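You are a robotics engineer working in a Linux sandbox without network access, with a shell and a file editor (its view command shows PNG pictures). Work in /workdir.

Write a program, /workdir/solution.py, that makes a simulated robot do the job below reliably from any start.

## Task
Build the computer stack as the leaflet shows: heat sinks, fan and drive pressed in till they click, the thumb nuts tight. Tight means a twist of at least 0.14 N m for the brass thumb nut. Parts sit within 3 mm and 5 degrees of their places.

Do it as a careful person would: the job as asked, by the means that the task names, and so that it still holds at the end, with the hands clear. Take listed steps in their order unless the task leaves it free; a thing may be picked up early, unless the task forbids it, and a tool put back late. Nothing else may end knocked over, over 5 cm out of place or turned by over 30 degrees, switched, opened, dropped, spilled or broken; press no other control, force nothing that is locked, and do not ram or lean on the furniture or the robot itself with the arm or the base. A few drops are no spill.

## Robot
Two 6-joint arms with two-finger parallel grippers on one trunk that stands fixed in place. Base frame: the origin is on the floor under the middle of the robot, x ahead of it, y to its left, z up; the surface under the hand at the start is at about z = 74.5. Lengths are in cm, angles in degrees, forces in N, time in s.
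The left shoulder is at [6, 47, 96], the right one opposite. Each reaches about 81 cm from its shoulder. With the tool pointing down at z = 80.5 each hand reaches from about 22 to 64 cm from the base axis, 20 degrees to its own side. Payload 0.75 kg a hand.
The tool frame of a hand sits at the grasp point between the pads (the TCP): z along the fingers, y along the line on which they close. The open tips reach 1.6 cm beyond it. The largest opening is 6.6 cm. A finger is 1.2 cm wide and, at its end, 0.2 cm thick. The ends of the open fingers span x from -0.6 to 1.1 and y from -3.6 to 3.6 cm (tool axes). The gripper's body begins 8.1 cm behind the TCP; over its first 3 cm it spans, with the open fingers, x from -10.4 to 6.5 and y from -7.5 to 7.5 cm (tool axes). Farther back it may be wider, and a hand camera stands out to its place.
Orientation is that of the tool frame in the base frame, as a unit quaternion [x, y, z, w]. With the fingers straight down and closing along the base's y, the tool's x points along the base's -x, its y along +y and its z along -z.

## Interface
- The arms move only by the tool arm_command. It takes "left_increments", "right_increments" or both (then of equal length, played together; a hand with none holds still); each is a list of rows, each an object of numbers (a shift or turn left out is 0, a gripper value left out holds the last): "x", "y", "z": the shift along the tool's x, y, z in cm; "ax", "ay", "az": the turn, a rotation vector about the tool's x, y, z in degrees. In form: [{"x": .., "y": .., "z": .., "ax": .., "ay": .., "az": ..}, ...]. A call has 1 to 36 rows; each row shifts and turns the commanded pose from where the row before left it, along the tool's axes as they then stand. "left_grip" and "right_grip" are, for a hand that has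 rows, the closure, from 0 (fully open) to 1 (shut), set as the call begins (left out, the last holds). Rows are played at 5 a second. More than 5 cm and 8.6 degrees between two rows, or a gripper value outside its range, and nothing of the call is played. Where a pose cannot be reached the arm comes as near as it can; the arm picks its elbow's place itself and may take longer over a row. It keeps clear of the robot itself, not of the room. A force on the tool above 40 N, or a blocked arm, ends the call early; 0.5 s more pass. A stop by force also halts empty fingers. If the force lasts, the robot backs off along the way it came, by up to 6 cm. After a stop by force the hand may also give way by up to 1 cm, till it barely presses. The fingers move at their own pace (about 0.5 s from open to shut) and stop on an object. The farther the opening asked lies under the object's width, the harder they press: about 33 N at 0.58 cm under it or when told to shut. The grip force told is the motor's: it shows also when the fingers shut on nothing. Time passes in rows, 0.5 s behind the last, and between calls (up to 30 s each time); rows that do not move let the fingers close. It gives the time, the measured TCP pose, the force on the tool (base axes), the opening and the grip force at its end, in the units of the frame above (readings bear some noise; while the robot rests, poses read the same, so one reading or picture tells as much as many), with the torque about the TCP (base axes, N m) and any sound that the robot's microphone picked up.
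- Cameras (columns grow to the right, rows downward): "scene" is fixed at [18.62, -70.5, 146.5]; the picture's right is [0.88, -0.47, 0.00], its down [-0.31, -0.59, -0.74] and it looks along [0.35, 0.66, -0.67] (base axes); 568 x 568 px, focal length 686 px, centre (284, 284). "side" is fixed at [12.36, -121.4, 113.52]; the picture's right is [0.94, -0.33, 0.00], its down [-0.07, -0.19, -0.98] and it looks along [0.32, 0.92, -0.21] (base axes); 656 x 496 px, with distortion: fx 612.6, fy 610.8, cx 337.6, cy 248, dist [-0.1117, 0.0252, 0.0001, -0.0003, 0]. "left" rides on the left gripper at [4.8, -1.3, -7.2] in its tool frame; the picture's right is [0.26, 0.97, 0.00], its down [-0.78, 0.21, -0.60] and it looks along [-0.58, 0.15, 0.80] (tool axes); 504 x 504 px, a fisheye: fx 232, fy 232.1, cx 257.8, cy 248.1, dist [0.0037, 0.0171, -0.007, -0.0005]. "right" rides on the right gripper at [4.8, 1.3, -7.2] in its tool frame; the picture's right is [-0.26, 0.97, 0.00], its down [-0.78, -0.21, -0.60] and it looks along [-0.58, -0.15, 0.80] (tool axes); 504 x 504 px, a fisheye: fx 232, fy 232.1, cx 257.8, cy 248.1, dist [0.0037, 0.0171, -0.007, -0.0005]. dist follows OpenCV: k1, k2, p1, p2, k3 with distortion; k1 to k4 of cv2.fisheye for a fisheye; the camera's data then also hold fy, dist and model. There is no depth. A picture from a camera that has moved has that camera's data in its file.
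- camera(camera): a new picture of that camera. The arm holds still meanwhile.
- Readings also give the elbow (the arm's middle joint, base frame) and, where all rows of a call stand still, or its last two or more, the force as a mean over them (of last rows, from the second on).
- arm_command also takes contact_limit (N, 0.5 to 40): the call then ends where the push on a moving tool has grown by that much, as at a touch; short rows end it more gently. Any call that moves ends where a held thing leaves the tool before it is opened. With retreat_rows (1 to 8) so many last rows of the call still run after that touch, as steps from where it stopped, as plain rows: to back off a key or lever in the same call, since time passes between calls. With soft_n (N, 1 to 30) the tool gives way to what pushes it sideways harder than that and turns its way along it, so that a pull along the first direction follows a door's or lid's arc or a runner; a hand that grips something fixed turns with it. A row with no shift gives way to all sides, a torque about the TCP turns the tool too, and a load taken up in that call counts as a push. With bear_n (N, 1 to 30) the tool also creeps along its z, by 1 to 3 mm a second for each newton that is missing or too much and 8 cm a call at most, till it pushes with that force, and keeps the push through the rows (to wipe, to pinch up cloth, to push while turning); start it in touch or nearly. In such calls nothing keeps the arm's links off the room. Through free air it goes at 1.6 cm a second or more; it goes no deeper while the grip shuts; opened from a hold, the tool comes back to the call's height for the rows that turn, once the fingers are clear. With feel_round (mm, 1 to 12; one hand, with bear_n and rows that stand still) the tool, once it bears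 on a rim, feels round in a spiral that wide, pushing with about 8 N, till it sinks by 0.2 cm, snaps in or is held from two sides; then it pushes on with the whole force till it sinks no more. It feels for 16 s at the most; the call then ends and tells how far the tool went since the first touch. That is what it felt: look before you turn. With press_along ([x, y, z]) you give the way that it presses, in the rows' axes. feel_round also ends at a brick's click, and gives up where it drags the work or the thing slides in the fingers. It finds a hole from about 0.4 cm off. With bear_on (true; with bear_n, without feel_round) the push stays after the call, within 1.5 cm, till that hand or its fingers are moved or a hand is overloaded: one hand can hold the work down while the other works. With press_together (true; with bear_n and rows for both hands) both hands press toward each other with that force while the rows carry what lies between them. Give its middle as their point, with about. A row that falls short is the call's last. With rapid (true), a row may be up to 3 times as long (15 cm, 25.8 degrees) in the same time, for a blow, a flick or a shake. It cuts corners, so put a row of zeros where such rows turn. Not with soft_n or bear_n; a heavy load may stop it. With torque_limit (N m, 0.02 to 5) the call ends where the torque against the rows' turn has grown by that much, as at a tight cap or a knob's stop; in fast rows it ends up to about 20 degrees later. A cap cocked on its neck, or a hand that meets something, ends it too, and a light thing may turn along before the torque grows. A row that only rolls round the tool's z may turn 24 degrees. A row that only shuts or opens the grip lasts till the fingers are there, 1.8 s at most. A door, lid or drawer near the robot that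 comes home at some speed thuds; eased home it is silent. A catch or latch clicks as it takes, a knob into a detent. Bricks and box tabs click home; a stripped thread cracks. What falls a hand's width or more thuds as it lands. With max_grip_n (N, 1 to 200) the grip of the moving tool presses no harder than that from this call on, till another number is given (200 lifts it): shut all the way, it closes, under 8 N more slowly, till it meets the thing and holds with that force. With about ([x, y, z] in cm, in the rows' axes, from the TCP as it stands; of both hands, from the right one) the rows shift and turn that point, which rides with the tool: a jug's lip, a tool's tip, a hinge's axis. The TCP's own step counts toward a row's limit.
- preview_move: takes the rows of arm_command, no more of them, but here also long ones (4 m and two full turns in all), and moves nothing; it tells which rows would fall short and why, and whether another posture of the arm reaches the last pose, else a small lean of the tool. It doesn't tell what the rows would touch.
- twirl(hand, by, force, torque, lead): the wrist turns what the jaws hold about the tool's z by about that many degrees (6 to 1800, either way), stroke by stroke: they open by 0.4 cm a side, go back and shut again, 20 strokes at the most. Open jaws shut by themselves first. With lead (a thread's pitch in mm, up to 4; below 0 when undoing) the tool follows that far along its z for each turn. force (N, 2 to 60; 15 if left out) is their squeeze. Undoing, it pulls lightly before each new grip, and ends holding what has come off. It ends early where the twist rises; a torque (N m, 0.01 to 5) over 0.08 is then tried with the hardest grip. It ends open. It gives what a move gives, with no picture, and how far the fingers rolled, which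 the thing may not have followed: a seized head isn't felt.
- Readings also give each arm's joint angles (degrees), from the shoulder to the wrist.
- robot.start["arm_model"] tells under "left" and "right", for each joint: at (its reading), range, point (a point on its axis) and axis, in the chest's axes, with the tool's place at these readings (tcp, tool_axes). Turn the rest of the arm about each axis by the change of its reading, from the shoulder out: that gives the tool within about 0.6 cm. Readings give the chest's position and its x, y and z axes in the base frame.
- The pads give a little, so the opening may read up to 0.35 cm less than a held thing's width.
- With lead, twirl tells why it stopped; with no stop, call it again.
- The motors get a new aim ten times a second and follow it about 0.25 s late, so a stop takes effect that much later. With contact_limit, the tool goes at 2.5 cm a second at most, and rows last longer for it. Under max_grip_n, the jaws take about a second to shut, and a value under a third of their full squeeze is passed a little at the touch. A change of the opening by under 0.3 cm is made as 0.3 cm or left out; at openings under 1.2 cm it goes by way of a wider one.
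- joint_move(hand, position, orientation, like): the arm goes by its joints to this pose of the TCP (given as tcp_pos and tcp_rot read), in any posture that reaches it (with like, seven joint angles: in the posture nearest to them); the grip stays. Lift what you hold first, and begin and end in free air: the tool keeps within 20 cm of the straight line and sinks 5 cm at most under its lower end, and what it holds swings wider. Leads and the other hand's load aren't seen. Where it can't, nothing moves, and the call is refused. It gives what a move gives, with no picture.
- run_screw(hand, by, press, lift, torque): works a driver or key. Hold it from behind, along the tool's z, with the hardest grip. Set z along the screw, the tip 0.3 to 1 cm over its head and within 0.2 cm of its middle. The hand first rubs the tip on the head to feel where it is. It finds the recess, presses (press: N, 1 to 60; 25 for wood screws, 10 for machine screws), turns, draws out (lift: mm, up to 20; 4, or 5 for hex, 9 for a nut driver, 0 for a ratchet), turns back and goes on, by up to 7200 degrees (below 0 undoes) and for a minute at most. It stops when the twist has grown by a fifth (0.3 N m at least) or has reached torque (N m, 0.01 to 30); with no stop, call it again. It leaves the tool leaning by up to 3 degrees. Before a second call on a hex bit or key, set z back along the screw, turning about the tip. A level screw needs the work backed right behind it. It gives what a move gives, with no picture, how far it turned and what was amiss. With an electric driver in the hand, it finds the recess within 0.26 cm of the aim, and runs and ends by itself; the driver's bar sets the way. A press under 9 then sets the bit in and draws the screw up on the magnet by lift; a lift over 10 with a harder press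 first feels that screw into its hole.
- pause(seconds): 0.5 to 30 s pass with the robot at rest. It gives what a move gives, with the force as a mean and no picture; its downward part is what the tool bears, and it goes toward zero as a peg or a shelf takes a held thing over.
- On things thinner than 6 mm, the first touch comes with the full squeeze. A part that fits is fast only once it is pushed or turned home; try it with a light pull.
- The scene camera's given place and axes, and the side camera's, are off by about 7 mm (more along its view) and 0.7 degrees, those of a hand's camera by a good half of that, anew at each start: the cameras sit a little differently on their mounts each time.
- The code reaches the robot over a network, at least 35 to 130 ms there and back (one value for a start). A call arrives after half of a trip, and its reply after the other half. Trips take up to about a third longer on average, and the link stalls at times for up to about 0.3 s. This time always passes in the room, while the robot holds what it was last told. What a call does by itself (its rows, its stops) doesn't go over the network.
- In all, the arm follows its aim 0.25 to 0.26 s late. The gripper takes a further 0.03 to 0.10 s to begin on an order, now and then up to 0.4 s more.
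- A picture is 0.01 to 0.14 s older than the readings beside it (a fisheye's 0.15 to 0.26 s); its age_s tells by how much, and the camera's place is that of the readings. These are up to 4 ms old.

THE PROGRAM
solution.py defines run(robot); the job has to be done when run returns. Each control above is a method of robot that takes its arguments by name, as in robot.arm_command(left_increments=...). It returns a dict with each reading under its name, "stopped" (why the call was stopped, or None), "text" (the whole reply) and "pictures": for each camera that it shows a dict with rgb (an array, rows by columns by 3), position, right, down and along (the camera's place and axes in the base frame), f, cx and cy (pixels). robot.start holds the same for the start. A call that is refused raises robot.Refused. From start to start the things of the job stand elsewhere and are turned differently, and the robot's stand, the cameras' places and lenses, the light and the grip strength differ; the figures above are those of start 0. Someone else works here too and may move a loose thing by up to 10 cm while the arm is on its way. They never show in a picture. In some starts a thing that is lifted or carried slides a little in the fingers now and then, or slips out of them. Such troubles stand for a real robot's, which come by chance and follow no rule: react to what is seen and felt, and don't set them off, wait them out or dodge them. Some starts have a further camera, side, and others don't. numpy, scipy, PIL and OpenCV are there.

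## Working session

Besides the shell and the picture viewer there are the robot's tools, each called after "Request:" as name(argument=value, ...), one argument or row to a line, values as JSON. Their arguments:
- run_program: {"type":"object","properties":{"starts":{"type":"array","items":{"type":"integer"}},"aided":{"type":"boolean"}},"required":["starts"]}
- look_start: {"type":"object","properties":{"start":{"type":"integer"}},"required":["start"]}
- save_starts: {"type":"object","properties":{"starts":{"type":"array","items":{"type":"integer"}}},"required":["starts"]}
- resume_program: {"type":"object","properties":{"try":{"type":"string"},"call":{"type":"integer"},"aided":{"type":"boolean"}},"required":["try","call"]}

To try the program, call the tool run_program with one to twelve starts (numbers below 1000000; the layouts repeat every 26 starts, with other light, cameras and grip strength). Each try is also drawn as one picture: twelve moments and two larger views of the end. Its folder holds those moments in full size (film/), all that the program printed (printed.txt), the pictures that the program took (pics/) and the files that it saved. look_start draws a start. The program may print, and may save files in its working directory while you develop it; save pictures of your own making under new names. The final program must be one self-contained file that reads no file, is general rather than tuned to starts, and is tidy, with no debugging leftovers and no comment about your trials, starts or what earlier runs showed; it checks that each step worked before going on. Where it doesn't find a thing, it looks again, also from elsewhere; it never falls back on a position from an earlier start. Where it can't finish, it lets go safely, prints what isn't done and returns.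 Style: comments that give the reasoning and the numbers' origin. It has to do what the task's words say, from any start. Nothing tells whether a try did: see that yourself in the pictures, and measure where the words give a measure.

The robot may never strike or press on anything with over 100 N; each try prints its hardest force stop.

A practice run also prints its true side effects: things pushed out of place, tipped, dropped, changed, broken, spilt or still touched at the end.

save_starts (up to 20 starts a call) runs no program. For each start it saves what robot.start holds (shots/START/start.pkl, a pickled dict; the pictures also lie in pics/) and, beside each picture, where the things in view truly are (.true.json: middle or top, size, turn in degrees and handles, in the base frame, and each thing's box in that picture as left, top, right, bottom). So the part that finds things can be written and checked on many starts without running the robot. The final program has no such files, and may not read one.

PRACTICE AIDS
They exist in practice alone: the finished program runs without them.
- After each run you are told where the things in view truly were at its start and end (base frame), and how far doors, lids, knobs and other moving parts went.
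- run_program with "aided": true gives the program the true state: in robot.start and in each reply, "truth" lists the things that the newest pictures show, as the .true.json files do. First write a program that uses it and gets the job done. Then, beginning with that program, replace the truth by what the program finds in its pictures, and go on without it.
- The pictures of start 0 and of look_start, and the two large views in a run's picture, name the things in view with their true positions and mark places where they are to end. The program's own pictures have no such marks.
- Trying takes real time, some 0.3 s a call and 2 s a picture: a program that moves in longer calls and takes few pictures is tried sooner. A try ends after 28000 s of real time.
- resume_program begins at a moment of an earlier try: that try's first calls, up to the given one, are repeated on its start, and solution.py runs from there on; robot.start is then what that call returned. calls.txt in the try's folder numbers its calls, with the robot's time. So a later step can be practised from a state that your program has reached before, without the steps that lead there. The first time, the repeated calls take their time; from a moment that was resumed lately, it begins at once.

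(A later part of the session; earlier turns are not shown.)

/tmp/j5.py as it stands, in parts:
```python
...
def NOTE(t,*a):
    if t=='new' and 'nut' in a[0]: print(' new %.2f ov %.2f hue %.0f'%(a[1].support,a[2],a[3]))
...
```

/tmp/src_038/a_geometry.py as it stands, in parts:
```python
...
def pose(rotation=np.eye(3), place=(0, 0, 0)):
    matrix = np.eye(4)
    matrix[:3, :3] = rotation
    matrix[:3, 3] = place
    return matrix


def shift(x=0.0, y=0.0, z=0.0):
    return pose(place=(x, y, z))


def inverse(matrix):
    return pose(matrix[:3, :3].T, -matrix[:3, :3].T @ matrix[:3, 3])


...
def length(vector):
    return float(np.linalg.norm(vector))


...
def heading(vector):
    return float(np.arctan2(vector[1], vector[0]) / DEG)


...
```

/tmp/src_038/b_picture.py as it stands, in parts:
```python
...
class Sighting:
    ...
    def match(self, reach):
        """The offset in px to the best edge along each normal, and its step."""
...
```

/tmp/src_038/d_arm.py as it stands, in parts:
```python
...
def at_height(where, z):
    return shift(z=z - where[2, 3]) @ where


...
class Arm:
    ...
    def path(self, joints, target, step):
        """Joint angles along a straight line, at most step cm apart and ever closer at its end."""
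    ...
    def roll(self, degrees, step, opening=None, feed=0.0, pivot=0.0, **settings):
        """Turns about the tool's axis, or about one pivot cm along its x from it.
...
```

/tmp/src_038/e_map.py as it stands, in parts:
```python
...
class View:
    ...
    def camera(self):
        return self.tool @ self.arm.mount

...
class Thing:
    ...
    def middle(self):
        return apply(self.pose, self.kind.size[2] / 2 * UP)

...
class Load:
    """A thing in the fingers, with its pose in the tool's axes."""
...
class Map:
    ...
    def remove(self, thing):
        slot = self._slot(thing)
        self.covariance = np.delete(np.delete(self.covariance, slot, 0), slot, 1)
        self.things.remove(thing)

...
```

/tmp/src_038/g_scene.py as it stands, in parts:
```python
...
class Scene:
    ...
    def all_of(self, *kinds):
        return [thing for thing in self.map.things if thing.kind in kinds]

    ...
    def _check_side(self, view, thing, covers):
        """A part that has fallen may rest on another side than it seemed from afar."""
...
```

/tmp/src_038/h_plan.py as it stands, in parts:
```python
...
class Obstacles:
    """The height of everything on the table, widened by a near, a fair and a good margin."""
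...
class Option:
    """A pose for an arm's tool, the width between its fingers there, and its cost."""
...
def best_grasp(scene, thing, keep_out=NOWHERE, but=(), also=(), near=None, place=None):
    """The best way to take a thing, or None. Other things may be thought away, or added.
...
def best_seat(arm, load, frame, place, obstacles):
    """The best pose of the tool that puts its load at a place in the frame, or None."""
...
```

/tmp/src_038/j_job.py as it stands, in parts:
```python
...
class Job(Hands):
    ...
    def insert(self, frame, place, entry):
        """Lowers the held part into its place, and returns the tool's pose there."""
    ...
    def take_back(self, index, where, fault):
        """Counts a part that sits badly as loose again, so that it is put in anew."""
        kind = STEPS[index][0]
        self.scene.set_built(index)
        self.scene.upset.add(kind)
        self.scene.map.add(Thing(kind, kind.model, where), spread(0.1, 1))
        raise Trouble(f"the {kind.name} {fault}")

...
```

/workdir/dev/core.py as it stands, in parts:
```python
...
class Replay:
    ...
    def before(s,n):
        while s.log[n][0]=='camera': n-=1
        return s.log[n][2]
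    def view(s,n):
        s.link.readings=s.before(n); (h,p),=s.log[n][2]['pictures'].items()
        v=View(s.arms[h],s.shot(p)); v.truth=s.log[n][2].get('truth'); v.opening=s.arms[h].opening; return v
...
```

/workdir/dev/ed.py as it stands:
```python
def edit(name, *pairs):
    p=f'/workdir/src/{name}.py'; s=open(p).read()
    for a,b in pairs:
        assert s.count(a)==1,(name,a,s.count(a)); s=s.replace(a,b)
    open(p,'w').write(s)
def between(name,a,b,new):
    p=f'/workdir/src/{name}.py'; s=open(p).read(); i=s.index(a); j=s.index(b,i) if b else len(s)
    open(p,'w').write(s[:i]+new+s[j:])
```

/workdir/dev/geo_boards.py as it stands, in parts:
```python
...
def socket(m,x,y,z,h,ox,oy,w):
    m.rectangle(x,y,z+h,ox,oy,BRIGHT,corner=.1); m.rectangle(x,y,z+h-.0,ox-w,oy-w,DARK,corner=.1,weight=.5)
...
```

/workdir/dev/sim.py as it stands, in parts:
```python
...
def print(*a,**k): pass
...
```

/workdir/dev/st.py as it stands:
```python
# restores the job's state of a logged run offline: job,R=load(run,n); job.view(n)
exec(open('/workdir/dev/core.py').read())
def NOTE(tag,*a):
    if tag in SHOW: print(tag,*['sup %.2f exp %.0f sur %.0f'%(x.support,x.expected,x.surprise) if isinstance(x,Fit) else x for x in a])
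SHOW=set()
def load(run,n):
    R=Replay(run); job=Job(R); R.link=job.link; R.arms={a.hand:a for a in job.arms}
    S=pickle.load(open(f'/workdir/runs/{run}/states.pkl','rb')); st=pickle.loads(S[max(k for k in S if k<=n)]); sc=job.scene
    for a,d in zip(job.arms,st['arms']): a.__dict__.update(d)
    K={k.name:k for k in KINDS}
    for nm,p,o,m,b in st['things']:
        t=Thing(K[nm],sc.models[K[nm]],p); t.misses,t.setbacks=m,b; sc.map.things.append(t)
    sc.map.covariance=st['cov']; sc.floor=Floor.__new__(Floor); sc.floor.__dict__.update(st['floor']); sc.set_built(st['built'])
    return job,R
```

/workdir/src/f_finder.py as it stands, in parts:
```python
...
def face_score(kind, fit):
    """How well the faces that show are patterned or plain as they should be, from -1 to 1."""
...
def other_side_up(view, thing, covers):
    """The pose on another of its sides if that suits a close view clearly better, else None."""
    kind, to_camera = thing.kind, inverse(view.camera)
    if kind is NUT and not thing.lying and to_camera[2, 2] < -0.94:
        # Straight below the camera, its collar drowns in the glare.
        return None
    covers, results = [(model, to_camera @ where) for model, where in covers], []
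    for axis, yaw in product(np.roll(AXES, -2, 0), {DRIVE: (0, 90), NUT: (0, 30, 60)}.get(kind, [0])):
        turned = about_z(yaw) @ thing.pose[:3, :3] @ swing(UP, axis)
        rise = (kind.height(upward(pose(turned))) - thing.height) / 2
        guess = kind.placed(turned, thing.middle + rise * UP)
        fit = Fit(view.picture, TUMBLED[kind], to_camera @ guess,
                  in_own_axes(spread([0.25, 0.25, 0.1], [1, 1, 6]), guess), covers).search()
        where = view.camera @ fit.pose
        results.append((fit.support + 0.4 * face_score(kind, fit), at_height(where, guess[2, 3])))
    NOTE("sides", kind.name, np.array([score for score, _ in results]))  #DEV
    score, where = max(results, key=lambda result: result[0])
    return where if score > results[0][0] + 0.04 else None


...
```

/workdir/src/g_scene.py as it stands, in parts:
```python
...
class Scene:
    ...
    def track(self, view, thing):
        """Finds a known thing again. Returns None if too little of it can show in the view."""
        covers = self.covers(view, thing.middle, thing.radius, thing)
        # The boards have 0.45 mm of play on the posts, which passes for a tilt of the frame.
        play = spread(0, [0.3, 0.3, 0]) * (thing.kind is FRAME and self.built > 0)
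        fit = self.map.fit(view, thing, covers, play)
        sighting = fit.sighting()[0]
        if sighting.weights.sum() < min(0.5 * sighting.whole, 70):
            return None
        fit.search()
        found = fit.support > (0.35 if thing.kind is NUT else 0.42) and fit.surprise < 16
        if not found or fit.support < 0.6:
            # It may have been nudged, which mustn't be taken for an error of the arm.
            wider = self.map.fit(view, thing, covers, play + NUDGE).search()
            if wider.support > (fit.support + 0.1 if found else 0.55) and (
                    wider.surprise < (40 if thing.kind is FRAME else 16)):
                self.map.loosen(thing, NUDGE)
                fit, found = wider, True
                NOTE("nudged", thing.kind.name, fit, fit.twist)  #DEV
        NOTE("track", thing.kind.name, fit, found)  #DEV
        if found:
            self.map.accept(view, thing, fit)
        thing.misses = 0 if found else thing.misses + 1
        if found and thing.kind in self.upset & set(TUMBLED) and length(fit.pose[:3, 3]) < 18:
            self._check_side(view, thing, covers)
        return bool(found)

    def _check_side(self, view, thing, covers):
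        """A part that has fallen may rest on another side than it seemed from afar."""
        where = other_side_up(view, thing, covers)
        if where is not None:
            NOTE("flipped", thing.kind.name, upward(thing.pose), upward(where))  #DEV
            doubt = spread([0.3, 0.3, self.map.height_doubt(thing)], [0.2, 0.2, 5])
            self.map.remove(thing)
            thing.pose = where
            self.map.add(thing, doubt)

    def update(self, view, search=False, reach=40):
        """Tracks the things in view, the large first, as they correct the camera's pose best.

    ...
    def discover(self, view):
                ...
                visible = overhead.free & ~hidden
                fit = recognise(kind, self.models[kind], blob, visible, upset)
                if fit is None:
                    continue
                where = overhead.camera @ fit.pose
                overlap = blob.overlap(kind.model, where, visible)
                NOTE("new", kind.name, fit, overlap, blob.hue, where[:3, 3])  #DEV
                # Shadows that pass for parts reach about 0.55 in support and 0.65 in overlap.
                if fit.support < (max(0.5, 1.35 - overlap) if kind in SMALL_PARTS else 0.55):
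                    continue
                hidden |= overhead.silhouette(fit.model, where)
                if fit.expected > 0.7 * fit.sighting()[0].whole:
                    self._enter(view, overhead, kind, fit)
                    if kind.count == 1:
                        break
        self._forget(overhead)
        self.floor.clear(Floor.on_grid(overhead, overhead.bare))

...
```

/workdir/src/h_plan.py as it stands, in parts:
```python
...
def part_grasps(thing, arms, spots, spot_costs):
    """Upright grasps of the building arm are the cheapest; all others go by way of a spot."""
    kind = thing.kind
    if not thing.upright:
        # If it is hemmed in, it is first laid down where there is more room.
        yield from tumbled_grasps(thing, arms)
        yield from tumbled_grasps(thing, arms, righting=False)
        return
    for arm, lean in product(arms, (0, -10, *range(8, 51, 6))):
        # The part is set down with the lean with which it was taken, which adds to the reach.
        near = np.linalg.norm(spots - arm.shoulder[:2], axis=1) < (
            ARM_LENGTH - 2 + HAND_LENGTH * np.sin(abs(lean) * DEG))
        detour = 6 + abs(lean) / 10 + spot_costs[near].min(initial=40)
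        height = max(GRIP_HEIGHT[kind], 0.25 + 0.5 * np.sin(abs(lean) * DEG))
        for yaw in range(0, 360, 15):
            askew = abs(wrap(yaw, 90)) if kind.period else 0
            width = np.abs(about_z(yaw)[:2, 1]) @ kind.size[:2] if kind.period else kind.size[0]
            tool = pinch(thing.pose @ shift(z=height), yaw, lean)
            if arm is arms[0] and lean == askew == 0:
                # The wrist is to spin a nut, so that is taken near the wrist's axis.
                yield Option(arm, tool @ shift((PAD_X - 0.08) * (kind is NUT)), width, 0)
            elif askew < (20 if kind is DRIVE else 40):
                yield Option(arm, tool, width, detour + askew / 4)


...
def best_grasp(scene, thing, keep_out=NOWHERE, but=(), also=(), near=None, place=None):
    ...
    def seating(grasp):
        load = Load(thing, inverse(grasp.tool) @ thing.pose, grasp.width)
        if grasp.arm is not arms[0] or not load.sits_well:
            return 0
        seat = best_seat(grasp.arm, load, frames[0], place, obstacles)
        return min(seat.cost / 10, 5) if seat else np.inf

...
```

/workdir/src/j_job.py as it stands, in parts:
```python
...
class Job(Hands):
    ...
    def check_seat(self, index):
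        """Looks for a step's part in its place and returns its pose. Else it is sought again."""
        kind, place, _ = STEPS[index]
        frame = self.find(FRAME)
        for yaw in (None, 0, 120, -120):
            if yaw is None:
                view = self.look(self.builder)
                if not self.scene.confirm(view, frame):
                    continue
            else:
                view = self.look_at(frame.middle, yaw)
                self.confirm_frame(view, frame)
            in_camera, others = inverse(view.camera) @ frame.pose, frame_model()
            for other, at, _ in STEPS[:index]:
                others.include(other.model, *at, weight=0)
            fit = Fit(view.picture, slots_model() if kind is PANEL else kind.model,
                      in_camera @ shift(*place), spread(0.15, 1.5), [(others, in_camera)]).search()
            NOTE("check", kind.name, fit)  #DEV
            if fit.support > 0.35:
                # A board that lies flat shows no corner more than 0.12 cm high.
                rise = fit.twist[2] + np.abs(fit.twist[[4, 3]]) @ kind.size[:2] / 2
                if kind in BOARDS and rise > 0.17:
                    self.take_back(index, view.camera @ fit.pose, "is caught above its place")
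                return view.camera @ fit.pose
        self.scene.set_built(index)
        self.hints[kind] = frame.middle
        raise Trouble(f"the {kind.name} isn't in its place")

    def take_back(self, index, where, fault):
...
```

```bash
cd /workdir && python - <<'E'
import sys; sys.path.insert(0,'dev')
from ed import *
edit('f_finder',
('''    for axis, yaw in product(np.roll(AXES, -2, 0), {DRIVE: (0, 90), NUT: (0, 30, 60)}.get(kind, [0])):
''','''    yaws = {DRIVE: (0, 90), NUT: (0, 30, 60)}.get(kind, [0])
    for axis, yaw in product(np.roll(AXES, -2, 0), yaws):
'''),
('''        where = view.camera @ fit.pose
        results.append((fit.support + 0.4 * face_score(kind, fit), at_height(where, guess[2, 3])))
    NOTE("sides", kind.name, np.array([score for score, _ in results]))  #DEV
    score, where = max(results, key=lambda result: result[0])
    return where if score > results[0][0] + 0.04 else None
''','''        results.append((fit.support + 0.4 * face_score(kind, fit), fit.support,
                        at_height(view.camera @ fit.pose, guess[2, 3])))
    NOTE("sides", kind.name, str([round(float(r[0]), 2) for r in results]))  #DEV
    score, support, where = max(results, key=lambda result: result[0])
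    return where if score > results[0][0] + 0.04 and support > 0.35 else None
'''))
edit('g_scene',
('''        thing.misses = 0 if found else thing.misses + 1
        if found and thing.kind in self.upset & set(TUMBLED) and length(fit.pose[:3, 3]) < 18:
            self._check_side(view, thing, covers)
        return bool(found)
''','''        if thing.kind in self.upset & set(TUMBLED) and length(fit.pose[:3, 3]) < 18:
            found |= self._turn_over(view, thing, covers)
        thing.misses = 0 if found else thing.misses + 1
        return bool(found)
'''),
('''    def _check_side(self, view, thing, covers):
        """A part that has fallen may rest on another side than it seemed from afar."""
''','''    def _turn_over(self, view, thing, covers):
        """Returns whether a fallen part turns out to rest on another side than it seemed."""
'''),
('''            self.map.add(thing, doubt)

    def update''','''            self.map.add(thing, doubt)
        return where is not None

    def update'''),
('''                if fit.support < (max(0.5, 1.35 - overlap) if kind in SMALL_PARTS else 0.55):
''','''                least = 0.5 if kind.colour == "dark" or not upset else 0.4
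                if fit.support < (max(least, 1.35 - overlap) if kind in SMALL_PARTS else 0.55):
'''))
E
cat > /tmp/k1.py <<'E'
exec(open('/workdir/dev/st.py').read())
job,R=load('038_start105',1180); sc=job.scene; sc.upset.add(NUT)
for t in list(sc.map.things):
    if t.kind is NUT and length(t.middle[:2]-(48.7,20.1))<30: print('map',t.middle); sc.map.remove(t)
SHOW|={'new','sides','flipped'}
for n,h in R.cams:
    if 1180<n<1230 and h=='left':
        v=R.view(n)
        if length(v.camera[:2,3]-(48.5,20.3))>16: continue
        t0=time.time(); sc.update(v,search=True)
        print(n,[(t.middle.round(1),t.pose[:3,2].round(2),t.misses) for t in sc.all_of(NUT)],'%.1fs'%(time.time()-t0))
E
python /tmp/k1.py 2>&1 | cut -c1-220; python /tmp/j5.py | cut -c1-200 | tail -20
```

```text
new thumb nut sup 0.42 exp 46 sur 1 0.8054474708171206 36.749374 [48.61 20.66 75.38]
1182 [(array([59.8, -7.8, 75.1]), array([ 0., -0.,  1.]), 0)] 2.0s
new thumb nut sup 0.52 exp 45 sur 0 0.8353909465020576 37.878838 [48.3  20.62 75.4 ]
1184 [(array([59.8, -7.8, 75.1]), array([ 0., -0.,  1.]), 0), (array([48.7, 20.1, 75.4]), array([ 0.55, -0.84, -0.  ]), 0)] 0.9s
1187 [(array([59.8, -7.8, 75.1]), array([ 0., -0.,  1.]), 0), (array([48.7, 20.1, 75.5]), array([ 0.54, -0.84, -0.  ]), 0)] 2.4s
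1194 [(array([59.8, -7.8, 75.1]), array([ 0., -0.,  1.]), 0), (array([48.7, 20.1, 75.4]), array([ 0.54, -0.84, -0.  ]), 0)] 0.9s
1196 [(array([59.8, -7.8, 75.1]), array([ 0., -0.,  1.]), 0), (array([48.7, 20.2, 75.4]), array([ 0.54, -0.84, -0.  ]), 0)] 0.4s
1198 [(array([48.7, 20.2, 75.4]), array([ 0.54, -0.84, -0.  ]), 0)] 1.0s
1214 [(array([48.7, 20.2, 75.4]), array([ 0.54, -0.84, -0.  ]), 0)] 1.1s
1216 [(array([48.7, 20.2, 75.4]), array([ 0.54, -0.84, -0.  ]), 0)] 0.9s
sides thumb nut [0.29, 0.3, 0.24, 0.27, 0.26, 0.26, 0.25, 0.23, 0.32, 0.5, 0.22, 0.25, 0.28, 0.27, 0.23, 0.25, 0.23, 0.22]
flipped thumb nut [1. 0. 0.] [1. 0. 0.]
1218 [(array([48.8, 19.9, 75.4]), array([-0.55,  0.83, -0.  ]), 0)] 2.4s
1220 [(array([48.8, 20. , 75.4]), array([-0.55,  0.84,  0.  ]), 0)] 1.2s
sides thumb nut [0.57, 0.27, 0.25, 0.26, 0.26, 0.26, 0.31, 0.28, 0.31, 0.46, 0.28, 0.25, 0.34, 0.34, 0.34, 0.28, 0.26, 0.28]
1222 [(array([48.8, 20. , 75.4]), array([-0.55,  0.83,  0.  ]), 0)] 2.3s
1224 [(array([48.8, 20. , 75.4]), array([-0.55,  0.83,  0.  ]), 0)] 1.2s
sides thumb nut [0.55, 0.31, 0.2, 0.27, 0.27, 0.26, 0.33, 0.27, 0.23, 0.36, 0.26, 0.24, 0.34, 0.34, 0.34, 0.27, 0.29, 0.28]
1226 [(array([48.8, 20. , 75.4]), array([-0.55,  0.83,  0.  ]), 0)] 3.6s
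    1.0 0.29 40    0.0 0.64 43 new 0.64 ov 0.87 hue 38
91 179 thumb nut 90 ['2/-0.0', '2/0.0', '2/0.0', '2/-0.0', '2/-0.0']
    1.0 0.49 40    0.0 0.60 44 new 0.60 ov 0.88 hue 38
94 148 thumb nut 90 ['1/-0.0', '1/-0.0', '1/-0.0', '1/-0.0', '1/0.0']
    1.0 0.61 40    0.0 0.51 45 new 0.61 ov 0.79 hue 37
    1.0 0.29 40    0.0 0.62 39 new 0.62 ov 0.72 hue 39
94 177 thumb nut 90 ['90/-0.4', '90m/-0.4', '0/-0.0', '0/-0.0', '0/-0.0']
    1.0 0.37 40    0.0 0.51 44 new 0.51 ov 0.86 hue 36
99 159 thumb nut 90 ['1/-0.0', '0/0.0', '1/-0.0', '1/-0.0', '1/-0.0']
```

```bash
cd /workdir && cat > /tmp/gaps.py <<'E'
import glob,re,collections,numpy as np
G=collections.defaultdict(list); C=collections.defaultdict(list)
for f in sorted(glob.glob('runs/03[3-9]*/notes.txt')+glob.glob('runs/0[4-9]*/notes.txt')):
    for l in open(f):
        m=re.match(r'(\d+) t\d+ gap (fan|drive|large heat sink|small heat sink|main board|top panel|add-on board|thumb nut) (\S+) (\S+)',l)
        if m: G[m[2],m[4]].append((float(m[3]),f[5:17],m[1]))
        m=re.match(r'(\d+) t\d+ check (fan|drive|large heat sink|small heat sink) sup (\S+) .*?\[(.*?)\]',l)
        if m and float(m[3])>.35:
            v=np.array(m[4].split(),float); C[m[2]].append((np.abs(v[:2]).max(),v[2],f[5:17],m[1]))
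for k,v in G.items():
    a=np.array([x[0] for x in v]); print(k,len(a),np.percentile(a,[0,5,50,90]).round(2),[x[0] for x in sorted(v)[-14:]])
for k,v in C.items():
    print(k,len(v),[(float(x[0]),float(x[1]),x[2][9:],x[3]) for x in sorted(v)[-5:]])
E
python /tmp/gaps.py; grep -n "seat " runs/03[3-8]*/notes.txt | awk '$NF>8' | cut -c1-120 | head -30
```

```text
('main board', '0.17') 45 [-0.08 -0.04  0.01  0.04] [0.02, 0.02, 0.03, 0.03, 0.03, 0.04, 0.04, 0.04, 0.04, 0.04, 0.07, 0.07, 0.07, 0.6]
('large heat sink', '0.30') 45 [-0.07  0.08  0.15  0.2 ] [0.16, 0.16, 0.16, 0.16, 0.17, 0.17, 0.17, 0.17, 0.17, 0.22, 0.3, 0.37, 0.38, 0.39]
('small heat sink', '0.20') 82 [-0.12 -0.07  0.1   0.34] [0.32, 0.33, 0.33, 0.34, 0.34, 0.34, 0.35, 0.39, 0.39, 0.41, 0.42, 0.43, 0.46, 0.52]
('add-on board', '0.28') 41 [-0.26 -0.21  0.03  0.28] [0.1, 0.11, 0.16, 0.24, 0.24, 0.26, 0.27, 0.27, 0.27, 0.28, 0.28, 0.28, 0.29, 0.85]
('add-on board', '0.50') 71 [-0.19 -0.15 -0.02  0.11] [0.08, 0.09, 0.1, 0.11, 0.11, 0.11, 0.11, 0.12, 0.12, 0.17, 0.2, 0.21, 0.29, 0.92]
('fan', '0.30') 39 [-0.09 -0.07  0.04  0.12] [0.06, 0.06, 0.06, 0.07, 0.07, 0.07, 0.08, 0.08, 0.09, 0.09, 0.24, 0.24, 0.27, 0.29]
('drive', '0.30') 34 [-0.17 -0.06  0.    0.23] [0.0, 0.01, 0.01, 0.16, 0.18, 0.19, 0.19, 0.21, 0.22, 0.23, 0.23, 0.24, 0.26, 0.36]
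('top panel', '0.17') 31 [-0.14 -0.08 -0.02  0.03] [-0.02, -0.02, -0.02, -0.01, -0.01, -0.01, -0.01, -0.01, -0.0, 0.0, 0.03, 0.04, 0.04, 0.08]
('thumb nut', '0.50') 122 [0.06 0.12 0.26 0.32] [0.32, 0.32, 0.33, 0.33, 0.33, 0.34, 0.34, 0.34, 0.35, 0.35, 0.35, 0.36, 0.36, 0.36]
large heat sink 42 [(0.09, 0.07, '86/', '195'), (0.09, 0.07, '92/', '96'), (0.1, 0.2, '96/', '288'), (0.39, 0.09, '95/', '133'), (0.47, -0.21, '95/', '143')]
small heat sink 61 [(0.11, 0.1, '85/', '134'), (0.12, 0.08, '83/', '196'), (0.13, 0.14, '92/', '141'), (0.14, 0.04, '75/', '136'), (0.14, 0.09, '109', '231')]
fan 46 [(0.08, 0.13, '111', '439'), (0.09, -0.03, '90/', '580'), (0.09, 0.01, '90/', '567'), (0.09, 0.02, '90/', '445'), (0.11, -0.11, '90/', '533')]
drive 35 [(0.13, -0.07, '108', '480'), (0.18, -0.04, '54/', '338'), (0.27, -0.09, '54/', '350'), (0.28, 0.0, '109', '467'), (0.29, 0.11, '109', '479')]
runs/033_start54/notes.txt:656:359 t574 seat drive 45.97
runs/033_start60/notes.txt:619:289 t582 seat small heat sink 45.59
runs/033_start60/notes.txt:982:522 t936 seat fan 14.52
runs/033_start68/notes.txt:359:167 t308 seat small heat sink 45.80
runs/033_start71/notes.txt:726:374 t661 seat drive 41.82
runs/033_start75/notes.txt:536:291 t478 seat add-on board 11.48
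runs/033_start75/notes.txt:705:399 t647 seat drive 21.40
runs/033_start76/notes.txt:770:428 t772 seat drive 42.76
runs/034_start83/notes.txt:380:183 t361 seat small heat sink 17.34
runs/034_start84/notes.txt:306:150 t295 seat small heat sink 45.62
runs/034_start84/notes.txt:424:220 t380 seat small heat sink 45.56
runs/034_start84/notes.txt:792:450 t744 seat add-on board 20.06
runs/034_start87/notes.txt:731:414 t713 seat fan 24.63
runs/034_start89/notes.txt:375:186 t404 seat small heat sink 20.68
runs/036_start90/notes.txt:1019:520 t807 seat fan 15.99
runs/036_start92/notes.txt:307:127 t242 seat small heat sink 11.95
runs/036_start94/notes.txt:401:178 t356 seat small heat sink 45.83
runs/036_start99/notes.txt:344:154 t281 seat small heat sink 37.09
runs/036_start99/notes.txt:770:401 t693 seat add-on board 12.49
runs/038_start102/notes.txt:910:468 t836 seat drive 31.32
runs/038_start103/notes.txt:444:229 t456 seat small heat sink 45.62
runs/038_start103/notes.txt:527:278 t517 seat small heat sink 45.55
runs/038_start103/notes.txt:674:332 t611 seat small heat sink 45.55
runs/038_start103/notes.txt:763:385 t677 seat small heat sink 45.55
runs/038_start103/notes.txt:854:441 t744 seat small heat sink 45.55
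runs/038_start103/notes.txt:1221:675 t1113 seat fan 14.42
runs/038_start107/notes.txt:830:442 t864 seat drive 17.26
runs/038_start110/notes.txt:390:187 t351 seat small heat sink 38.10
runs/038_start111/notes.txt:993:422 t701 seat fan 31.18
```

```bash
cd /workdir && awk '$1>=222 && $1<=262' runs/038_start103/notes.txt | grep -v " track " | cut -c1-170 | head -70
```

```text
222 t447 nudged frame sup 0.71 exp 527 sur 12 [-0.14  0.12 -0.16][0.2 0.1 0.3]
222 t447 sides small heat sink [0.98 0.58 0.63][21.1 44.3 39.6]
222 t447 grasp left small heat sink [38.96 -0.21 75.2 ] 4.57 0.02
223 t449 move left [-0.23  0.04 -0.39] 0.00 [13.3, -18.0, -3.3] 2.57
224 t451 move left [-0.08 -0.05  0.08] 0.00 [-4.1, 6.1, 2.1] 2.57
225 t452 move left [ 0.09 -0.11  0.24] 0.00 [1.0, -2.2, 2.7] 2.57
226 t454 move left [ 0.07 -0.07  0.09] 0.00 [3.0, -5.0, 1.4] 2.57
227 t455 closed 1.27 1.40 [-0.01  0.04  0.12][ 0.  -0.1 -0. ] True
228 t456 move left [ 0.06 -0.01 -0.18] 0.00 [1.3, -2.1, -6.7] 1.27
229 t456 load small heat sink sup 0.74 exp 21 sur 1 [-0.06 -0.    0.01][-0.  -0.7  0.1] [ 0.38 -0.    2.17]
229 t456 seat small heat sink 45.62
230 t460 move left [0.2  0.09 0.05] 0.00 [11.2, -11.4, -2.3] 1.27
231 t460 load small heat sink sup 0.75 exp 22 sur 0 [-0.07  0.01  0.16][-0.1 -0.2  0.4] [0.3  0.02 2.32]
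232 t461 move left [0.22 0.1  0.13] 0.00 [-4.3, 5.0, -2.0] 1.27
233 t463 move left [-0.04  0.04  0.06] 0.00 [2.3, -1.5, 3.4] 1.27
234 t463 nudged drive sup 0.72 exp 85 sur 14 [-0.64 -1.04 -1.48][-0.   0.  -0.4]
234 t463 load small heat sink sup 0.54 exp 20 sur 0 [ 0.    0.01 -0.  ][-0.1  0.2  0.1] [0.31 0.03 2.32]
235 t465 move left [-0.03 -0.06  0.04] 0.00 [-7.0, 6.4, 1.3] 1.27
236 t466 move left [ 0.05 -0.15  0.11] 0.00 [-4.0, 4.6, 3.7] 1.27
237 t467 move left [-0.04  0.07  0.11] 0.00 [-3.1, 4.9, 2.0] 1.27
238 t468 move left [-0.01 -0.08 -0.  ] 0.00 [-2.9, 1.9, 1.8] 1.27
239 t469 move left [ 0.05 -0.01 -0.  ] 0.00 [-1.7, 1.2, -1.4] 1.27
239 t469 settle 4 0.06 [ 0.05 -0.02 -0.  ]
240 t470 move left [-0.02  0.09  0.3 ] 5 [-0.1, 0.5, 18.0] 1.27
240 t470 gap small heat sink 0.30 0.20
241 t472 move left [0.29 0.09 0.02] 0.00 [6.7, -7.5, -3.2] 1.27
242 t472 load small heat sink sup 0.57 exp 20 sur 0 [ 0.01 -0.01  0.  ][-0.   0.1 -0. ] [0.32 0.02 2.32]
243 t473 move left [0.22 0.27 0.05] 0.00 [1.8, -1.4, 2.4] 1.27
244 t474 move left [-0.06  0.03 -0.13] 0.00 [-7.4, 7.6, 2.1] 1.27
245 t475 move left [-0.1   0.02 -0.07] 0.00 [-4.3, 3.5, -3.1] 1.27
246 t476 move left [-0.02 -0.01 -0.05] 0.00 [6.8, -7.8, -3.0] 1.27
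246 t476 settle 3 0.02 [-0.02 -0.   -0.05]
247 t478 move left [-0.1   0.01  0.3 ] 5 [0.6, -0.3, 15.0] 1.27
247 t478 gap small heat sink 0.30 0.20
248 t479 move left [ 0.26 -0.02 -0.08] 0.00 [2.7, -3.7, -5.2] 1.27
249 t479 load small heat sink sup 0.63 exp 20 sur 0 [-0.01  0.   -0.01][-0.   0.4  0.1] [0.33 0.02 2.31]
250 t481 move left [ 0.34 -0.01  0.3 ] 0.00 [5.0, -4.3, 0.1] 1.27
251 t482 move left [0.28 0.08 0.34] 0.00 [0.1, 1.6, 9.1] 1.27
252 t483 move left [0.28 0.13 0.24] 0.00 [0.1, 2.1, 10.6] 1.27
253 t484 move left [0.26 0.15 0.2 ] 0.00 [-4.3, 7.8, 8.0] 1.27
254 t485 move left [0.25 0.16 0.19] 0.00 [1.6, 2.6, 9.9] 1.27
254 t485 settle 4 0.31 [0.26 0.16 0.19]
255 t486 move left [0.34 0.15 0.52] 5 [-9.1, 14.8, 20.7] 1.27
255 t486 gap small heat sink 0.52 0.20
256 t488 move left [-1.05 -0.58 -0.77] 0.00 [5.2, -6.3, -5.3] 1.27
257 t488 nudged drive sup 0.62 exp 95 sur 0 [ 0.18 -0.37 -0.03][-0. -0. -0.]
257 t488 load small heat sink sup 0.39 exp 21 sur 0 [ 0.16 -0.01 -0.11][-0.  -5.1  0.7] [0.28 0.02 2.22]
258 t490 move left [-1.2  -0.69 -0.53] 0.00 [-10.0, 10.4, 3.6] 1.27
259 t492 move left [ 0.36  0.42 -0.76] 0.00 [0.6, -0.6, -5.7] 1.27
260 t493 trouble the arm was stopped
261 t495 move left [-0.07  0.17 -0.08] 0.00 [2.0, -2.0, 2.7] 1.27
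262 t495 load small heat sink sup 0.83 exp 20 sur 0 [-0.09 -0.01  0.03][-0.   3.6 -0.2] [0.33 0.   2.23]
262 t495 new long spacer sup 0.12 exp 56 sur 5 0.41 75.65 [52.78 23.62 75.46]
262 t495 new long spacer sup 0.11 exp 70 sur 1 0.67 59.35 [52.96 28.53 75.14]
262 t495 new long spacer sup 0.25 exp 61 sur 11 0.00 70.62 [45.42 29.54 75.31]
262 t495 rest left small heat sink [49.  14.5 74.5] 0.03
```

```bash
cd /workdir && cat > /tmp/seats.py <<'E'
import glob,re,collections,numpy as np,sys
rows=collections.defaultdict(list)
for f in sorted(sum((glob.glob(p+'/notes.txt') for p in sys.argv[1:]),[])):
    cur=None
    for l in open(f):
        m=re.match(r'(\d+) t\d+ seat (.*) (\S+)$',l)
        if m: cur=[float(m[3]),f.split('start')[1][:-10],m[1],[]]; k=m[2]; rows[k].append(cur)
        m=re.match(r'(\d+) t\d+ gap (\D+) (\S+) (\S+)$',l)
        if m and cur and m[2]==k: cur[3].append(float(m[3]))
for k in ('small heat sink','large heat sink','fan','drive'):
    print(k); print(' | '.join('%.0f %s:%s %s'%(c,r,n,','.join('%.0f'%(100*x) for x in g)) for c,r,n,g in sorted(rows[k])))
E
python /tmp/seats.py 'runs/03[3-8]*'; sed -n '/^class Load/,/^class Map/p' src/e_map.py | head -70
```

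```text
small heat sink
2 94:323 19 | 2 94:195 -12 | 3 94:359 -3 | 3 94:395 -2 | 4 96:431 -0 | 4 96:465 1 | 4 87:176 27,5 | 4 96:396 -4 | 4 111:160 -5 | 4 105:313 20,-4 | 4 79:195 4 | 4 85:119 2 | 4 107:172 2 | 5 108:173 14 | 5 100:125 -5 | 5 74:143 -7 | 5 74:146 -1 | 5 82:148 1 | 5 97:134 -3 | 5 109:197  | 5 71:137 3 | 5 81:149 -8 | 5 90:139 1 | 5 54:115 6 | 5 80:147 -5 | 5 107:155  | 5 91:168 7 | 5 102:203 3 | 5 102:186  | 5 96:326  | 5 65:172 7 | 5 87:140 12 | 5 77:208 -7 | 5 63:163 -9 | 5 86:226 5 | 5 77:214 -2 | 5 109:214 -1 | 5 96:360 5 | 5 88:115 12 | 6 76:167 4 | 6 94:428 -7 | 6 94:250 12 | 7 75:113 25,-1 | 8 94:287 -6 | 12 92:127 6 | 17 83:183 3 | 21 89:186 5 | 37 99:154 4 | 38 110:187 0 | 46 103:278 43 | 46 103:332 33,35,46,34 | 46 103:385 31,42,29,25 | 46 103:441 30,23,26,29,30,14 | 46 84:220 34,30,13 | 46 60:289 28,31,27,14 | 46 103:229 30,30,52 | 46 84:150 39,41,34,33,32,39,28 | 46 68:167 21,6 | 46 94:178 
large heat sink
2 95:120 -7 | 2 96:272 17 | 2 99:105 16 | 2 111:130 14 | 2 99:88  | 2 87:92 14 | 2 108:123 11 | 2 79:144 16 | 2 89:122 30,37,38,16 | 2 110:103  | 2 54:93 13 | 2 68:139 14 | 2 80:120 10 | 2 106:77  | 2 74:100 16 | 2 74:91 9 | 2 94:152 12 | 2 109:150 17 | 2 84:104 8 | 2 97:90 7 | 2 71:91 16 | 2 60:242 17 | 2 88:65 15 | 2 77:166 14 | 2 101:120 39,15 | 2 76:123 16 | 3 92:80 16 | 3 110:143 13 | 3 86:178 9 | 3 105:263 10 | 3 108:106  | 3 82:99 13 | 3 107:127 16 | 3 81:118 22 | 3 101:63  | 3 75:64 15 | 4 65:127 16 | 4 77:163 14 | 4 104:136  | 5 83:135 17 | 5 90:111 12 | 6 103:164  | 6 91:118 17 | 6 105:212  | 6 85:89 11 | 6 111:95  | 6 100:78 15 | 6 63:107 13 | 6 102:142 16 | 7 103:181 14
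fan
0 90:453 24 | 0 90:553 -9 | 0 79:465 8 | 0 90:416 -6 | 0 90:486 -7 | 0 90:590 -7 | 0 65:413 -2 | 0 77:392 2 | 0 102:438 5 | 0 76:393 9 | 0 108:372 27 | 0 90:380 -8 | 0 107:335  | 0 91:464 2 | 0 105:510 4 | 0 109:425 6 | 0 63:427 2 | 0 89:409 1 | 0 107:414 6 | 0 54:293 9 | 0 100:333 3 | 0 80:319 4 | 0 74:379 -2 | 0 90:363  | 0 85:357 4 | 1 83:378 7 | 1 109:408  | 1 71:345 1 | 1 97:332  | 1 86:443 8 | 1 97:349 -2 | 1 88:277 29 | 1 99:427 4 | 2 82:364 7 | 3 110:443  | 3 75:352 6 | 3 84:476 -6 | 3 110:519 -2 | 6 68:379 -1 | 14 103:675 7 | 15 60:522 4 | 16 90:520 24 | 25 87:414 1 | 31 111:422 5
drive
0 99:472 -4 | 0 103:706 0 | 0 60:552 1 | 0 84:507 -0 | 0 110:547 -5 | 0 63:473 -2 | 0 89:455 0 | 0 108:466 -4 | 0 87:442 18 | 0 86:472 22 | 0 108:401  | 0 77:420 -5 | 0 91:492 -2 | 1 80:346 -4 | 1 97:381 23 | 1 54:321 19 | 1 88:307 21 | 1 100:396 36,-1 | 1 82:394 -2 | 1 65:445 -3 | 1 111:471 -17 | 1 68:408 -1 | 1 105:539 -4 | 2 109:487  | 2 111:454  | 2 109:453 24 | 2 85:389 -2 | 2 83:408 -3 | 2 74:428 23 | 4 79:497 1 | 17 107:442 -7 | 21 75:399 19 | 31 102:468 26 | 42 71:374 0 | 43 76:428 -0 | 46 54:359 16
class Load:
    """A thing in the fingers, with its pose in the tool's axes."""

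    def __init__(self, thing, where, width):
        self.kind, self.model, self.width = thing.kind, thing.model, width
        kind = self.kind
        # A round part's axes are chosen to suit the fingers, and either end of a tube is its top.
        renamed = np.eye(3)
        if not kind.period:
            renamed = about_z(heading(where[1] if abs(where[1, 2]) < 0.7 else thing.pose[2]))
        if kind in SPACERS and where[2, 2] > 0:
            renamed = renamed @ DOWN
        where = where @ kind.turned(renamed)
        self.origin = Thing(kind, self.model, thing.pose @ kind.turned(renamed))   # as it lay
        # The closing fingers square the part and bring it to their middle.
        face = np.abs(where[1, :3]).argmax()
        across = where[:3, face] * np.sign(where[1, face])
        held = apply(where, (-0.95, -2.1, 1.0) if kind is MAIN else kind.size[2] / 2 * UP)
        square = pose(swing(across, (0, 1, 0)))
        self.pose = shift(held[0], 0, held[2]) @ square @ shift(*-held) @ where

    @property
    def lean(self):
        return angle_between(self.pose[:3, 2], -UP)

    @property
    def sits_well(self):
        """Whether it can be built in as it is held. A nut must lie on the wrist's axis."""
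        if self.kind is NUT:
            return self.lean < 4 and abs(self.pose[0, 3]) < 0.25
        return self.lean < (35 if self.kind in BOARDS else 9)

    def inspect(self, view):
        """Measures how the thing sits in the fingers. It may have slid or turned there."""
        mount, best = view.arm.mount, None
        model = as_it_rests(self.kind, self.model, self.origin.pose)
        for doubt in (spread([0.08, 0.05, 0.07], [1.0, 1.5, 1.0]),
                      spread([0.3, 0.06, 0.3], [2, 6, 2]), spread([0.6, 0.08, 0.6], [3, 14, 3])):
            fit = Fit(view.picture, model, inverse(mount) @ self.pose,
                      in_own_axes(doubt, self.pose)).search()
            if best is None or fit.merit > best.merit + 0.08 * best.expected:
                best = fit
        NOTE("load", self.kind.name, best, to_twist(mount @ best.pose @ inverse(self.pose)), (mount @ best.pose)[:3, 3])  #DEV
        if best.support > 0.33:
            self.pose = mount @ best.pose
        return best.support > 0.33


class Map:
```

```bash
cd /workdir && python - <<'E'
import sys; sys.path.insert(0,'dev')
from ed import *
edit('h_plan',
('''            if arm is arms[0] and lean == askew == 0:
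                # The wrist is to spin a nut, so that is taken near the wrist's axis.
                yield Option(arm, tool @ shift((PAD_X - 0.08) * (kind is NUT)), width, 0)
''','''            # A slight lean may keep the fingers off the posts that stand beside a socket.
            if arm is arms[0] and askew == 0 and abs(lean) <= 10 * (kind in SNAPPING):
                # The wrist is to spin a nut, so that is taken near the wrist's axis.
                yield Option(arm, tool @ shift((PAD_X - 0.08) * (kind is NUT)), width, abs(lean) / 4)
'''),
('''        return min(seat.cost / 10, 5) if seat else np.inf''','''        return min(seat.cost / 5, 9) if seat else np.inf'''))
edit('e_map',
('''        return self.lean < (35 if self.kind in BOARDS else 9)''','''        return self.lean < (35 if self.kind in BOARDS else 9 if self.kind in SPACERS else 13)'''))
E
cat > /tmp/k2.py <<'E'
exec(open('/workdir/dev/st.py').read())
K={k.name:k for k in KINDS}
for run,n,k in [('038_start103',229,'small heat sink'),('034_start84',150,'small heat sink'),('033_start60',289,'small heat sink'),('033_start68',167,'small heat sink'),('036_start99',154,'small heat sink'),('038_start110',187,'small heat sink'),('034_start89',186,'small heat sink'),('033_start71',374,'drive'),('033_start76',428,'drive'),('033_start54',359,'drive'),('038_start102',468,'drive'),('033_start75',399,'drive'),('034_start87',414,'fan'),('038_start111',422,'fan'),('034_start80',147,'small heat sink'),('034_start80',346,'drive')]:
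    try: job,R=load(run,n)
    except Exception as e: print(run,e); continue
    sc=job.scene; job.link.readings=R.before(n); kind=K[k]; place=[p for a,p,_ in STEPS if a is kind][0]
    t=sc.all_of(kind)[0]; t0=time.time(); g=best_grasp(sc,t,place=place)
    if not g: print(run,'none'); continue
    ld=Load(t,inverse(g.tool)@t.pose,g.width); fr=sc.all_of(FRAME)[0]
    s=best_seat(job.builder,ld,fr,place,Obstacles(sc,[t]))
    print(run,k,sc.built,g.arm.hand,'cost %.1f lean %.0f well %s'%(g.cost,ld.lean,ld.sits_well),'seat',s and '%.1f yaw %.0f'%(s.cost,heading((inverse(fr.pose)@s.tool)[:3,0])),'%.1fs'%(time.time()-t0))
E
python /tmp/k2.py
```

```text
038_start103 small heat sink 2 right cost 8.8 lean 8 well True seat 4.2 yaw 180 0.3s
034_start84 small heat sink 2 right cost 6.1 lean 0 well True seat 45.6 yaw 180 0.2s
033_start60 small heat sink 2 right cost 6.0 lean 0 well True seat 45.6 yaw -180 0.2s
033_start68 small heat sink 2 left cost 2.5 lean 8 well True seat 1.8 yaw 180 0.7s
036_start99 small heat sink 2 right cost 6.2 lean 0 well True seat 4.7 yaw 0 0.2s
038_start110 small heat sink 2 right cost 6.1 lean 0 well True seat 45.6 yaw 180 0.2s
034_start89 small heat sink 2 right cost 6.0 lean 0 well True seat 4.8 yaw -0 0.2s
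033_start71 drive 9 left cost 7.6 lean 14 well False seat 47.1 yaw -90 0.2s
033_start76 drive 9 left cost 2.7 lean 0 well True seat 1.0 yaw -180 0.2s
033_start54 drive 9 left cost 0.2 lean 0 well True seat 0.5 yaw -180 0.1s
038_start102 drive 9 right cost 6.3 lean 0 well True seat 46.2 yaw -90 0.3s
033_start75 drive 9 right cost 6.0 lean 0 well True seat 46.5 yaw 90 0.1s
034_start87 fan 8 right cost 10.8 lean 44 well False seat 34.2 yaw 0 0.2s
038_start111 fan 8 left cost 0.1 lean 0 well True seat 0.5 yaw 0 0.3s
034_start80 small heat sink 2 left cost 0.9 lean 0 well True seat 4.6 yaw 0 0.3s
034_start80 drive 9 left cost 0.3 lean 0 well True seat 1.5 yaw -180 0.2s
```

```bash
cd /workdir && python - <<'E'
import sys; sys.path.insert(0,'dev')
from ed import *
edit('j_job',
('''                    self.take_back(index, view.camera @ fit.pose, "is caught above its place")
''','''                    self.take_back(index, view.camera @ fit.pose, "is caught above its place")
                # A part in its socket shows within 0.15 cm of the middle.
                if kind in SNAPPING and self.link.snaps == self.snaps_before and (
                        np.abs(fit.twist[:2]).max() > 0.22):
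                    self.take_back(index, view.camera @ fit.pose, "sits on its socket's rim")
'''))
edit('h_plan',('''                yield Option(arm, tool @ shift((PAD_X - 0.08) * (kind is NUT)), width, abs(lean) / 4)
''','''                centred = tool @ shift((PAD_X - 0.08) * (kind is NUT))
                yield Option(arm, centred, width, abs(lean) / 4)
'''))
E
for r in 101 106; do echo == $r; grep -n -B3 "arm was stopped" runs/038_start$r/notes.txt | cut -c1-150 | head -16; done; echo == 111; awk '$1>=172 && $1<=215' runs/038_start111/notes.txt | grep -v " track \| new " | cut -c1-190 | head -70
```

```text
== 101
1724-564 t1532 track thumb nut sup 0.72 exp 30 sur 0 True
1725-565 t1539 move left [-13.6   11.03  -1.41] 0.00 [-7.7, 6.8, -3.2] 6.60
1726-566 t1540 move left [ 0.08 -0.05  0.49] 0.00 [-16.1, 13.4, -2.8] 6.60
1727:567 t1541 trouble the arm was stopped
== 106
3686-1052 t3114 move left [ 0.66 -0.93 -0.31] 0.00 [-3.2, 4.7, 0.7] 6.59
3687-1054 t3118 move left [ 0.99 -0.73  0.59] 0.00 [6.9, -2.6, 0.2] 6.59
3688-1055 t3120 move left [-0.24  0.14  0.25] 0.00 [-0.4, -0.7, -4.8] 6.59
3689:1056 t3120 trouble the arm was stopped
== 111
173 t312 check small heat sink sup 0.84 exp 28 sur 1 [-0.07  0.02  0.06][ 0.4 -0.1 -0.6]
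174 t317 move left [-0.08 -0.03  0.02] 0.00 [-9.0, 10.5, -0.1] 3.95
175 t319 move left [-0.03 -0.03 -0.1 ] 0.00 [2.2, -2.2, 3.8] 3.95
176 t320 move left [ 0.04 -0.1   0.33] 0.00 [-6.6, 6.3, 7.9] 3.95
177 t322 move left [ 0.06 -0.1   0.51] 6 [-0.9, 0.6, 17.6] 3.95
177 t322 gap press [ 0.06 -0.1   0.11] 6 [-0.9, 0.6, 17.6]
178 t323 move left [ 0.06 -0.09  0.5 ] 11 [-1.1, 2.4, 21.5] 3.95
178 t323 gap press [ 0.06 -0.09  0.1 ] 11 [-1.1, 2.4, 21.5]
179 t324 call arm_command None heard: snap
179 t324 move left [ 0.09 -0.04  0.45] 16 [-8.3, 10.3, 23.1] 4.00
179 t324 gap press [ 0.09 -0.04  0.05] 16 [-8.3, 10.3, 23.1]
180 t327 move left [ 0.03  0.04 -0.25] 0.00 [0.5, -0.7, -6.0] 3.95
180 t327 step 3
181 t332 move left [-0.1  -0.09 -0.07] 0.00 [1.6, -0.8, 4.2] 6.55
182 t332 grasp left long spacer [39.37 18.56 76.  ] 0.00 0.15
183 t334 move left [-0.04 -0.06  0.01] 0.00 [-6.7, 5.6, 0.1] 2.55
184 t335 move left [ 0.02 -0.1  -0.04] 0.00 [0.4, -1.1, 3.9] 2.55
185 t336 move left [0.03 0.01 0.03] 0.00 [1.7, -1.6, 3.1] 2.55
186 t337 call arm_command stopped in row 1 (left hand): the force on the tool passed its limit at 40 N (the readings are from after the stop); the commanded pose is now the measured one stop
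186 t337 closed 2.25 1.40 [ 0.01  0.17 -0.  ][ 0.1 -0.  -0.2] True
187 t338 call arm_command None stops so far: 1, the hardest at 40 N
188 t341 call arm_command None stops so far: 1, the hardest at 40 N
188 t341 move left [-0.1   0.11 -0.01] 0.00 [-0.2, -0.4, -6.0] 2.55
189 t341 call joint_move None stops so far: 1, the hardest at 40 N
189 t341 trouble the fingers missed the long spacer
190 t348 call arm_command None stops so far: 1, the hardest at 40 N
190 t348 move left [ 0.11 -0.02  0.14] 0.00 [1.2, -1.5, 4.3] 6.55
191 t348 grasp left long spacer [30.08 -2.32 76.  ] 0.00 0.07
192 t349 call arm_command None stops so far: 1, the hardest at 40 N
192 t349 move left [0.04 0.05 0.15] 0.00 [-5.0, 10.8, 0.2] 2.55
193 t350 call arm_command None stops so far: 1, the hardest at 40 N
193 t350 move left [-0.15  0.06 -0.07] 0.00 [1.2, -3.2, 4.0] 2.55
194 t352 call arm_command None stops so far: 1, the hardest at 40 N
194 t352 move left [ 0.   -0.02 -0.07] 0.00 [-6.3, 12.0, 2.8] 2.55
195 t353 call arm_command None stops so far: 1, the hardest at 40 N
195 t353 closed 1.25 1.40 [-0.03  0.05  0.  ][-0.2 -0.1  0.1] True
196 t355 call arm_command None stops so far: 1, the hardest at 40 N
196 t355 move left [-0.06  0.03 -0.42] 0.00 [0.5, -1.2, -5.6] 1.25
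197 t355 load long spacer sup 0.59 exp 40 sur 3 [-0.67  0.16  0.8 ][ 1.8  5.7 -0.2] [0.09 0.05 4.2 ]
197 t355 seat long spacer 2.39
198 t361 call arm_command None stops so far: 1, the hardest at 40 N
198 t361 move left [ 0.03 -0.06 -0.08] 0.00 [-6.2, 5.4, 0.2] 1.25
199 t361 load long spacer sup 0.71 exp 39 sur 0 [ 0.02  0.01 -0.02][-0.1  0.   0. ] [0.11 0.07 4.18]
200 t363 call arm_command None stops so far: 1, the hardest at 40 N
200 t363 move left [-0.01  0.03 -0.01] 0.00 [1.6, -0.9, 3.7] 1.25
201 t364 call arm_command None stops so far: 1, the hardest at 40 N
201 t364 move left [ 0.02 -0.01  0.03] 0.00 [-1.5, 1.0, 3.4] 1.25
201 t364 settle 1 0.02 [ 0.02 -0.    0.03]
202 t366 call arm_command None stops so far: 1, the hardest at 40 N
202 t366 move left [ 0.03 -0.1   0.07] 0 [-0.4, 0.2, 7.8] 1.25
202 t366 gap long spacer 0.07 0.28
203 t367 call arm_command None stops so far: 1, the hardest at 40 N
203 t367 move left [ 0.14 -0.19  0.73] 0 [-0.4, 0.3, 16.5] 1.25
203 t367 gap long spacer 0.73 0.50
204 t368 call arm_command None stops so far: 1, the hardest at 40 N
204 t368 move left [-0.01 -0.18 -0.22] 0.00 [-0.1, -1.3, -5.6] 1.25
205 t368 load long spacer sup 0.65 exp 39 sur 2 [-0.   -0.02 -0.02][-1.   0.3  0.1] [0.13 0.12 4.16]
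206 t370 call arm_command None stops so far: 1, the hardest at 40 N
206 t370 move left [ 0.03 -0.16 -0.13] 0.00 [12.3, -10.3, -2.5] 1.25
207 t371 call arm_command None stops so far: 1, the hardest at 40 N
207 t371 move left [-0.02 -0.02 -0.25] 0.00 [11.9, -10.3, -2.6] 1.25
207 t371 settle 1 0.03 [-0.02 -0.02 -0.25]
208 t373 call arm_command None stops so far: 1, the hardest at 40 N
208 t373 move left [-0.1   0.04  0.1 ] 0 [0.8, -0.1, 5.1] 1.25
208 t373 gap long spacer 0.10 0.28
209 t374 call arm_command None stops so far: 1, the hardest at 40 N
209 t374 move left [ 0.01 -0.02  0.76] 0 [-4.1, 2.4, 14.8] 1.25
209 t374 gap long spacer 0.76 0.50
210 t375 call arm_command None stops so far: 1, the hardest at 40 N
210 t375 move left [-0.21  0.07 -0.06] 0.00 [1.2, -0.6, -5.6] 1.25
```

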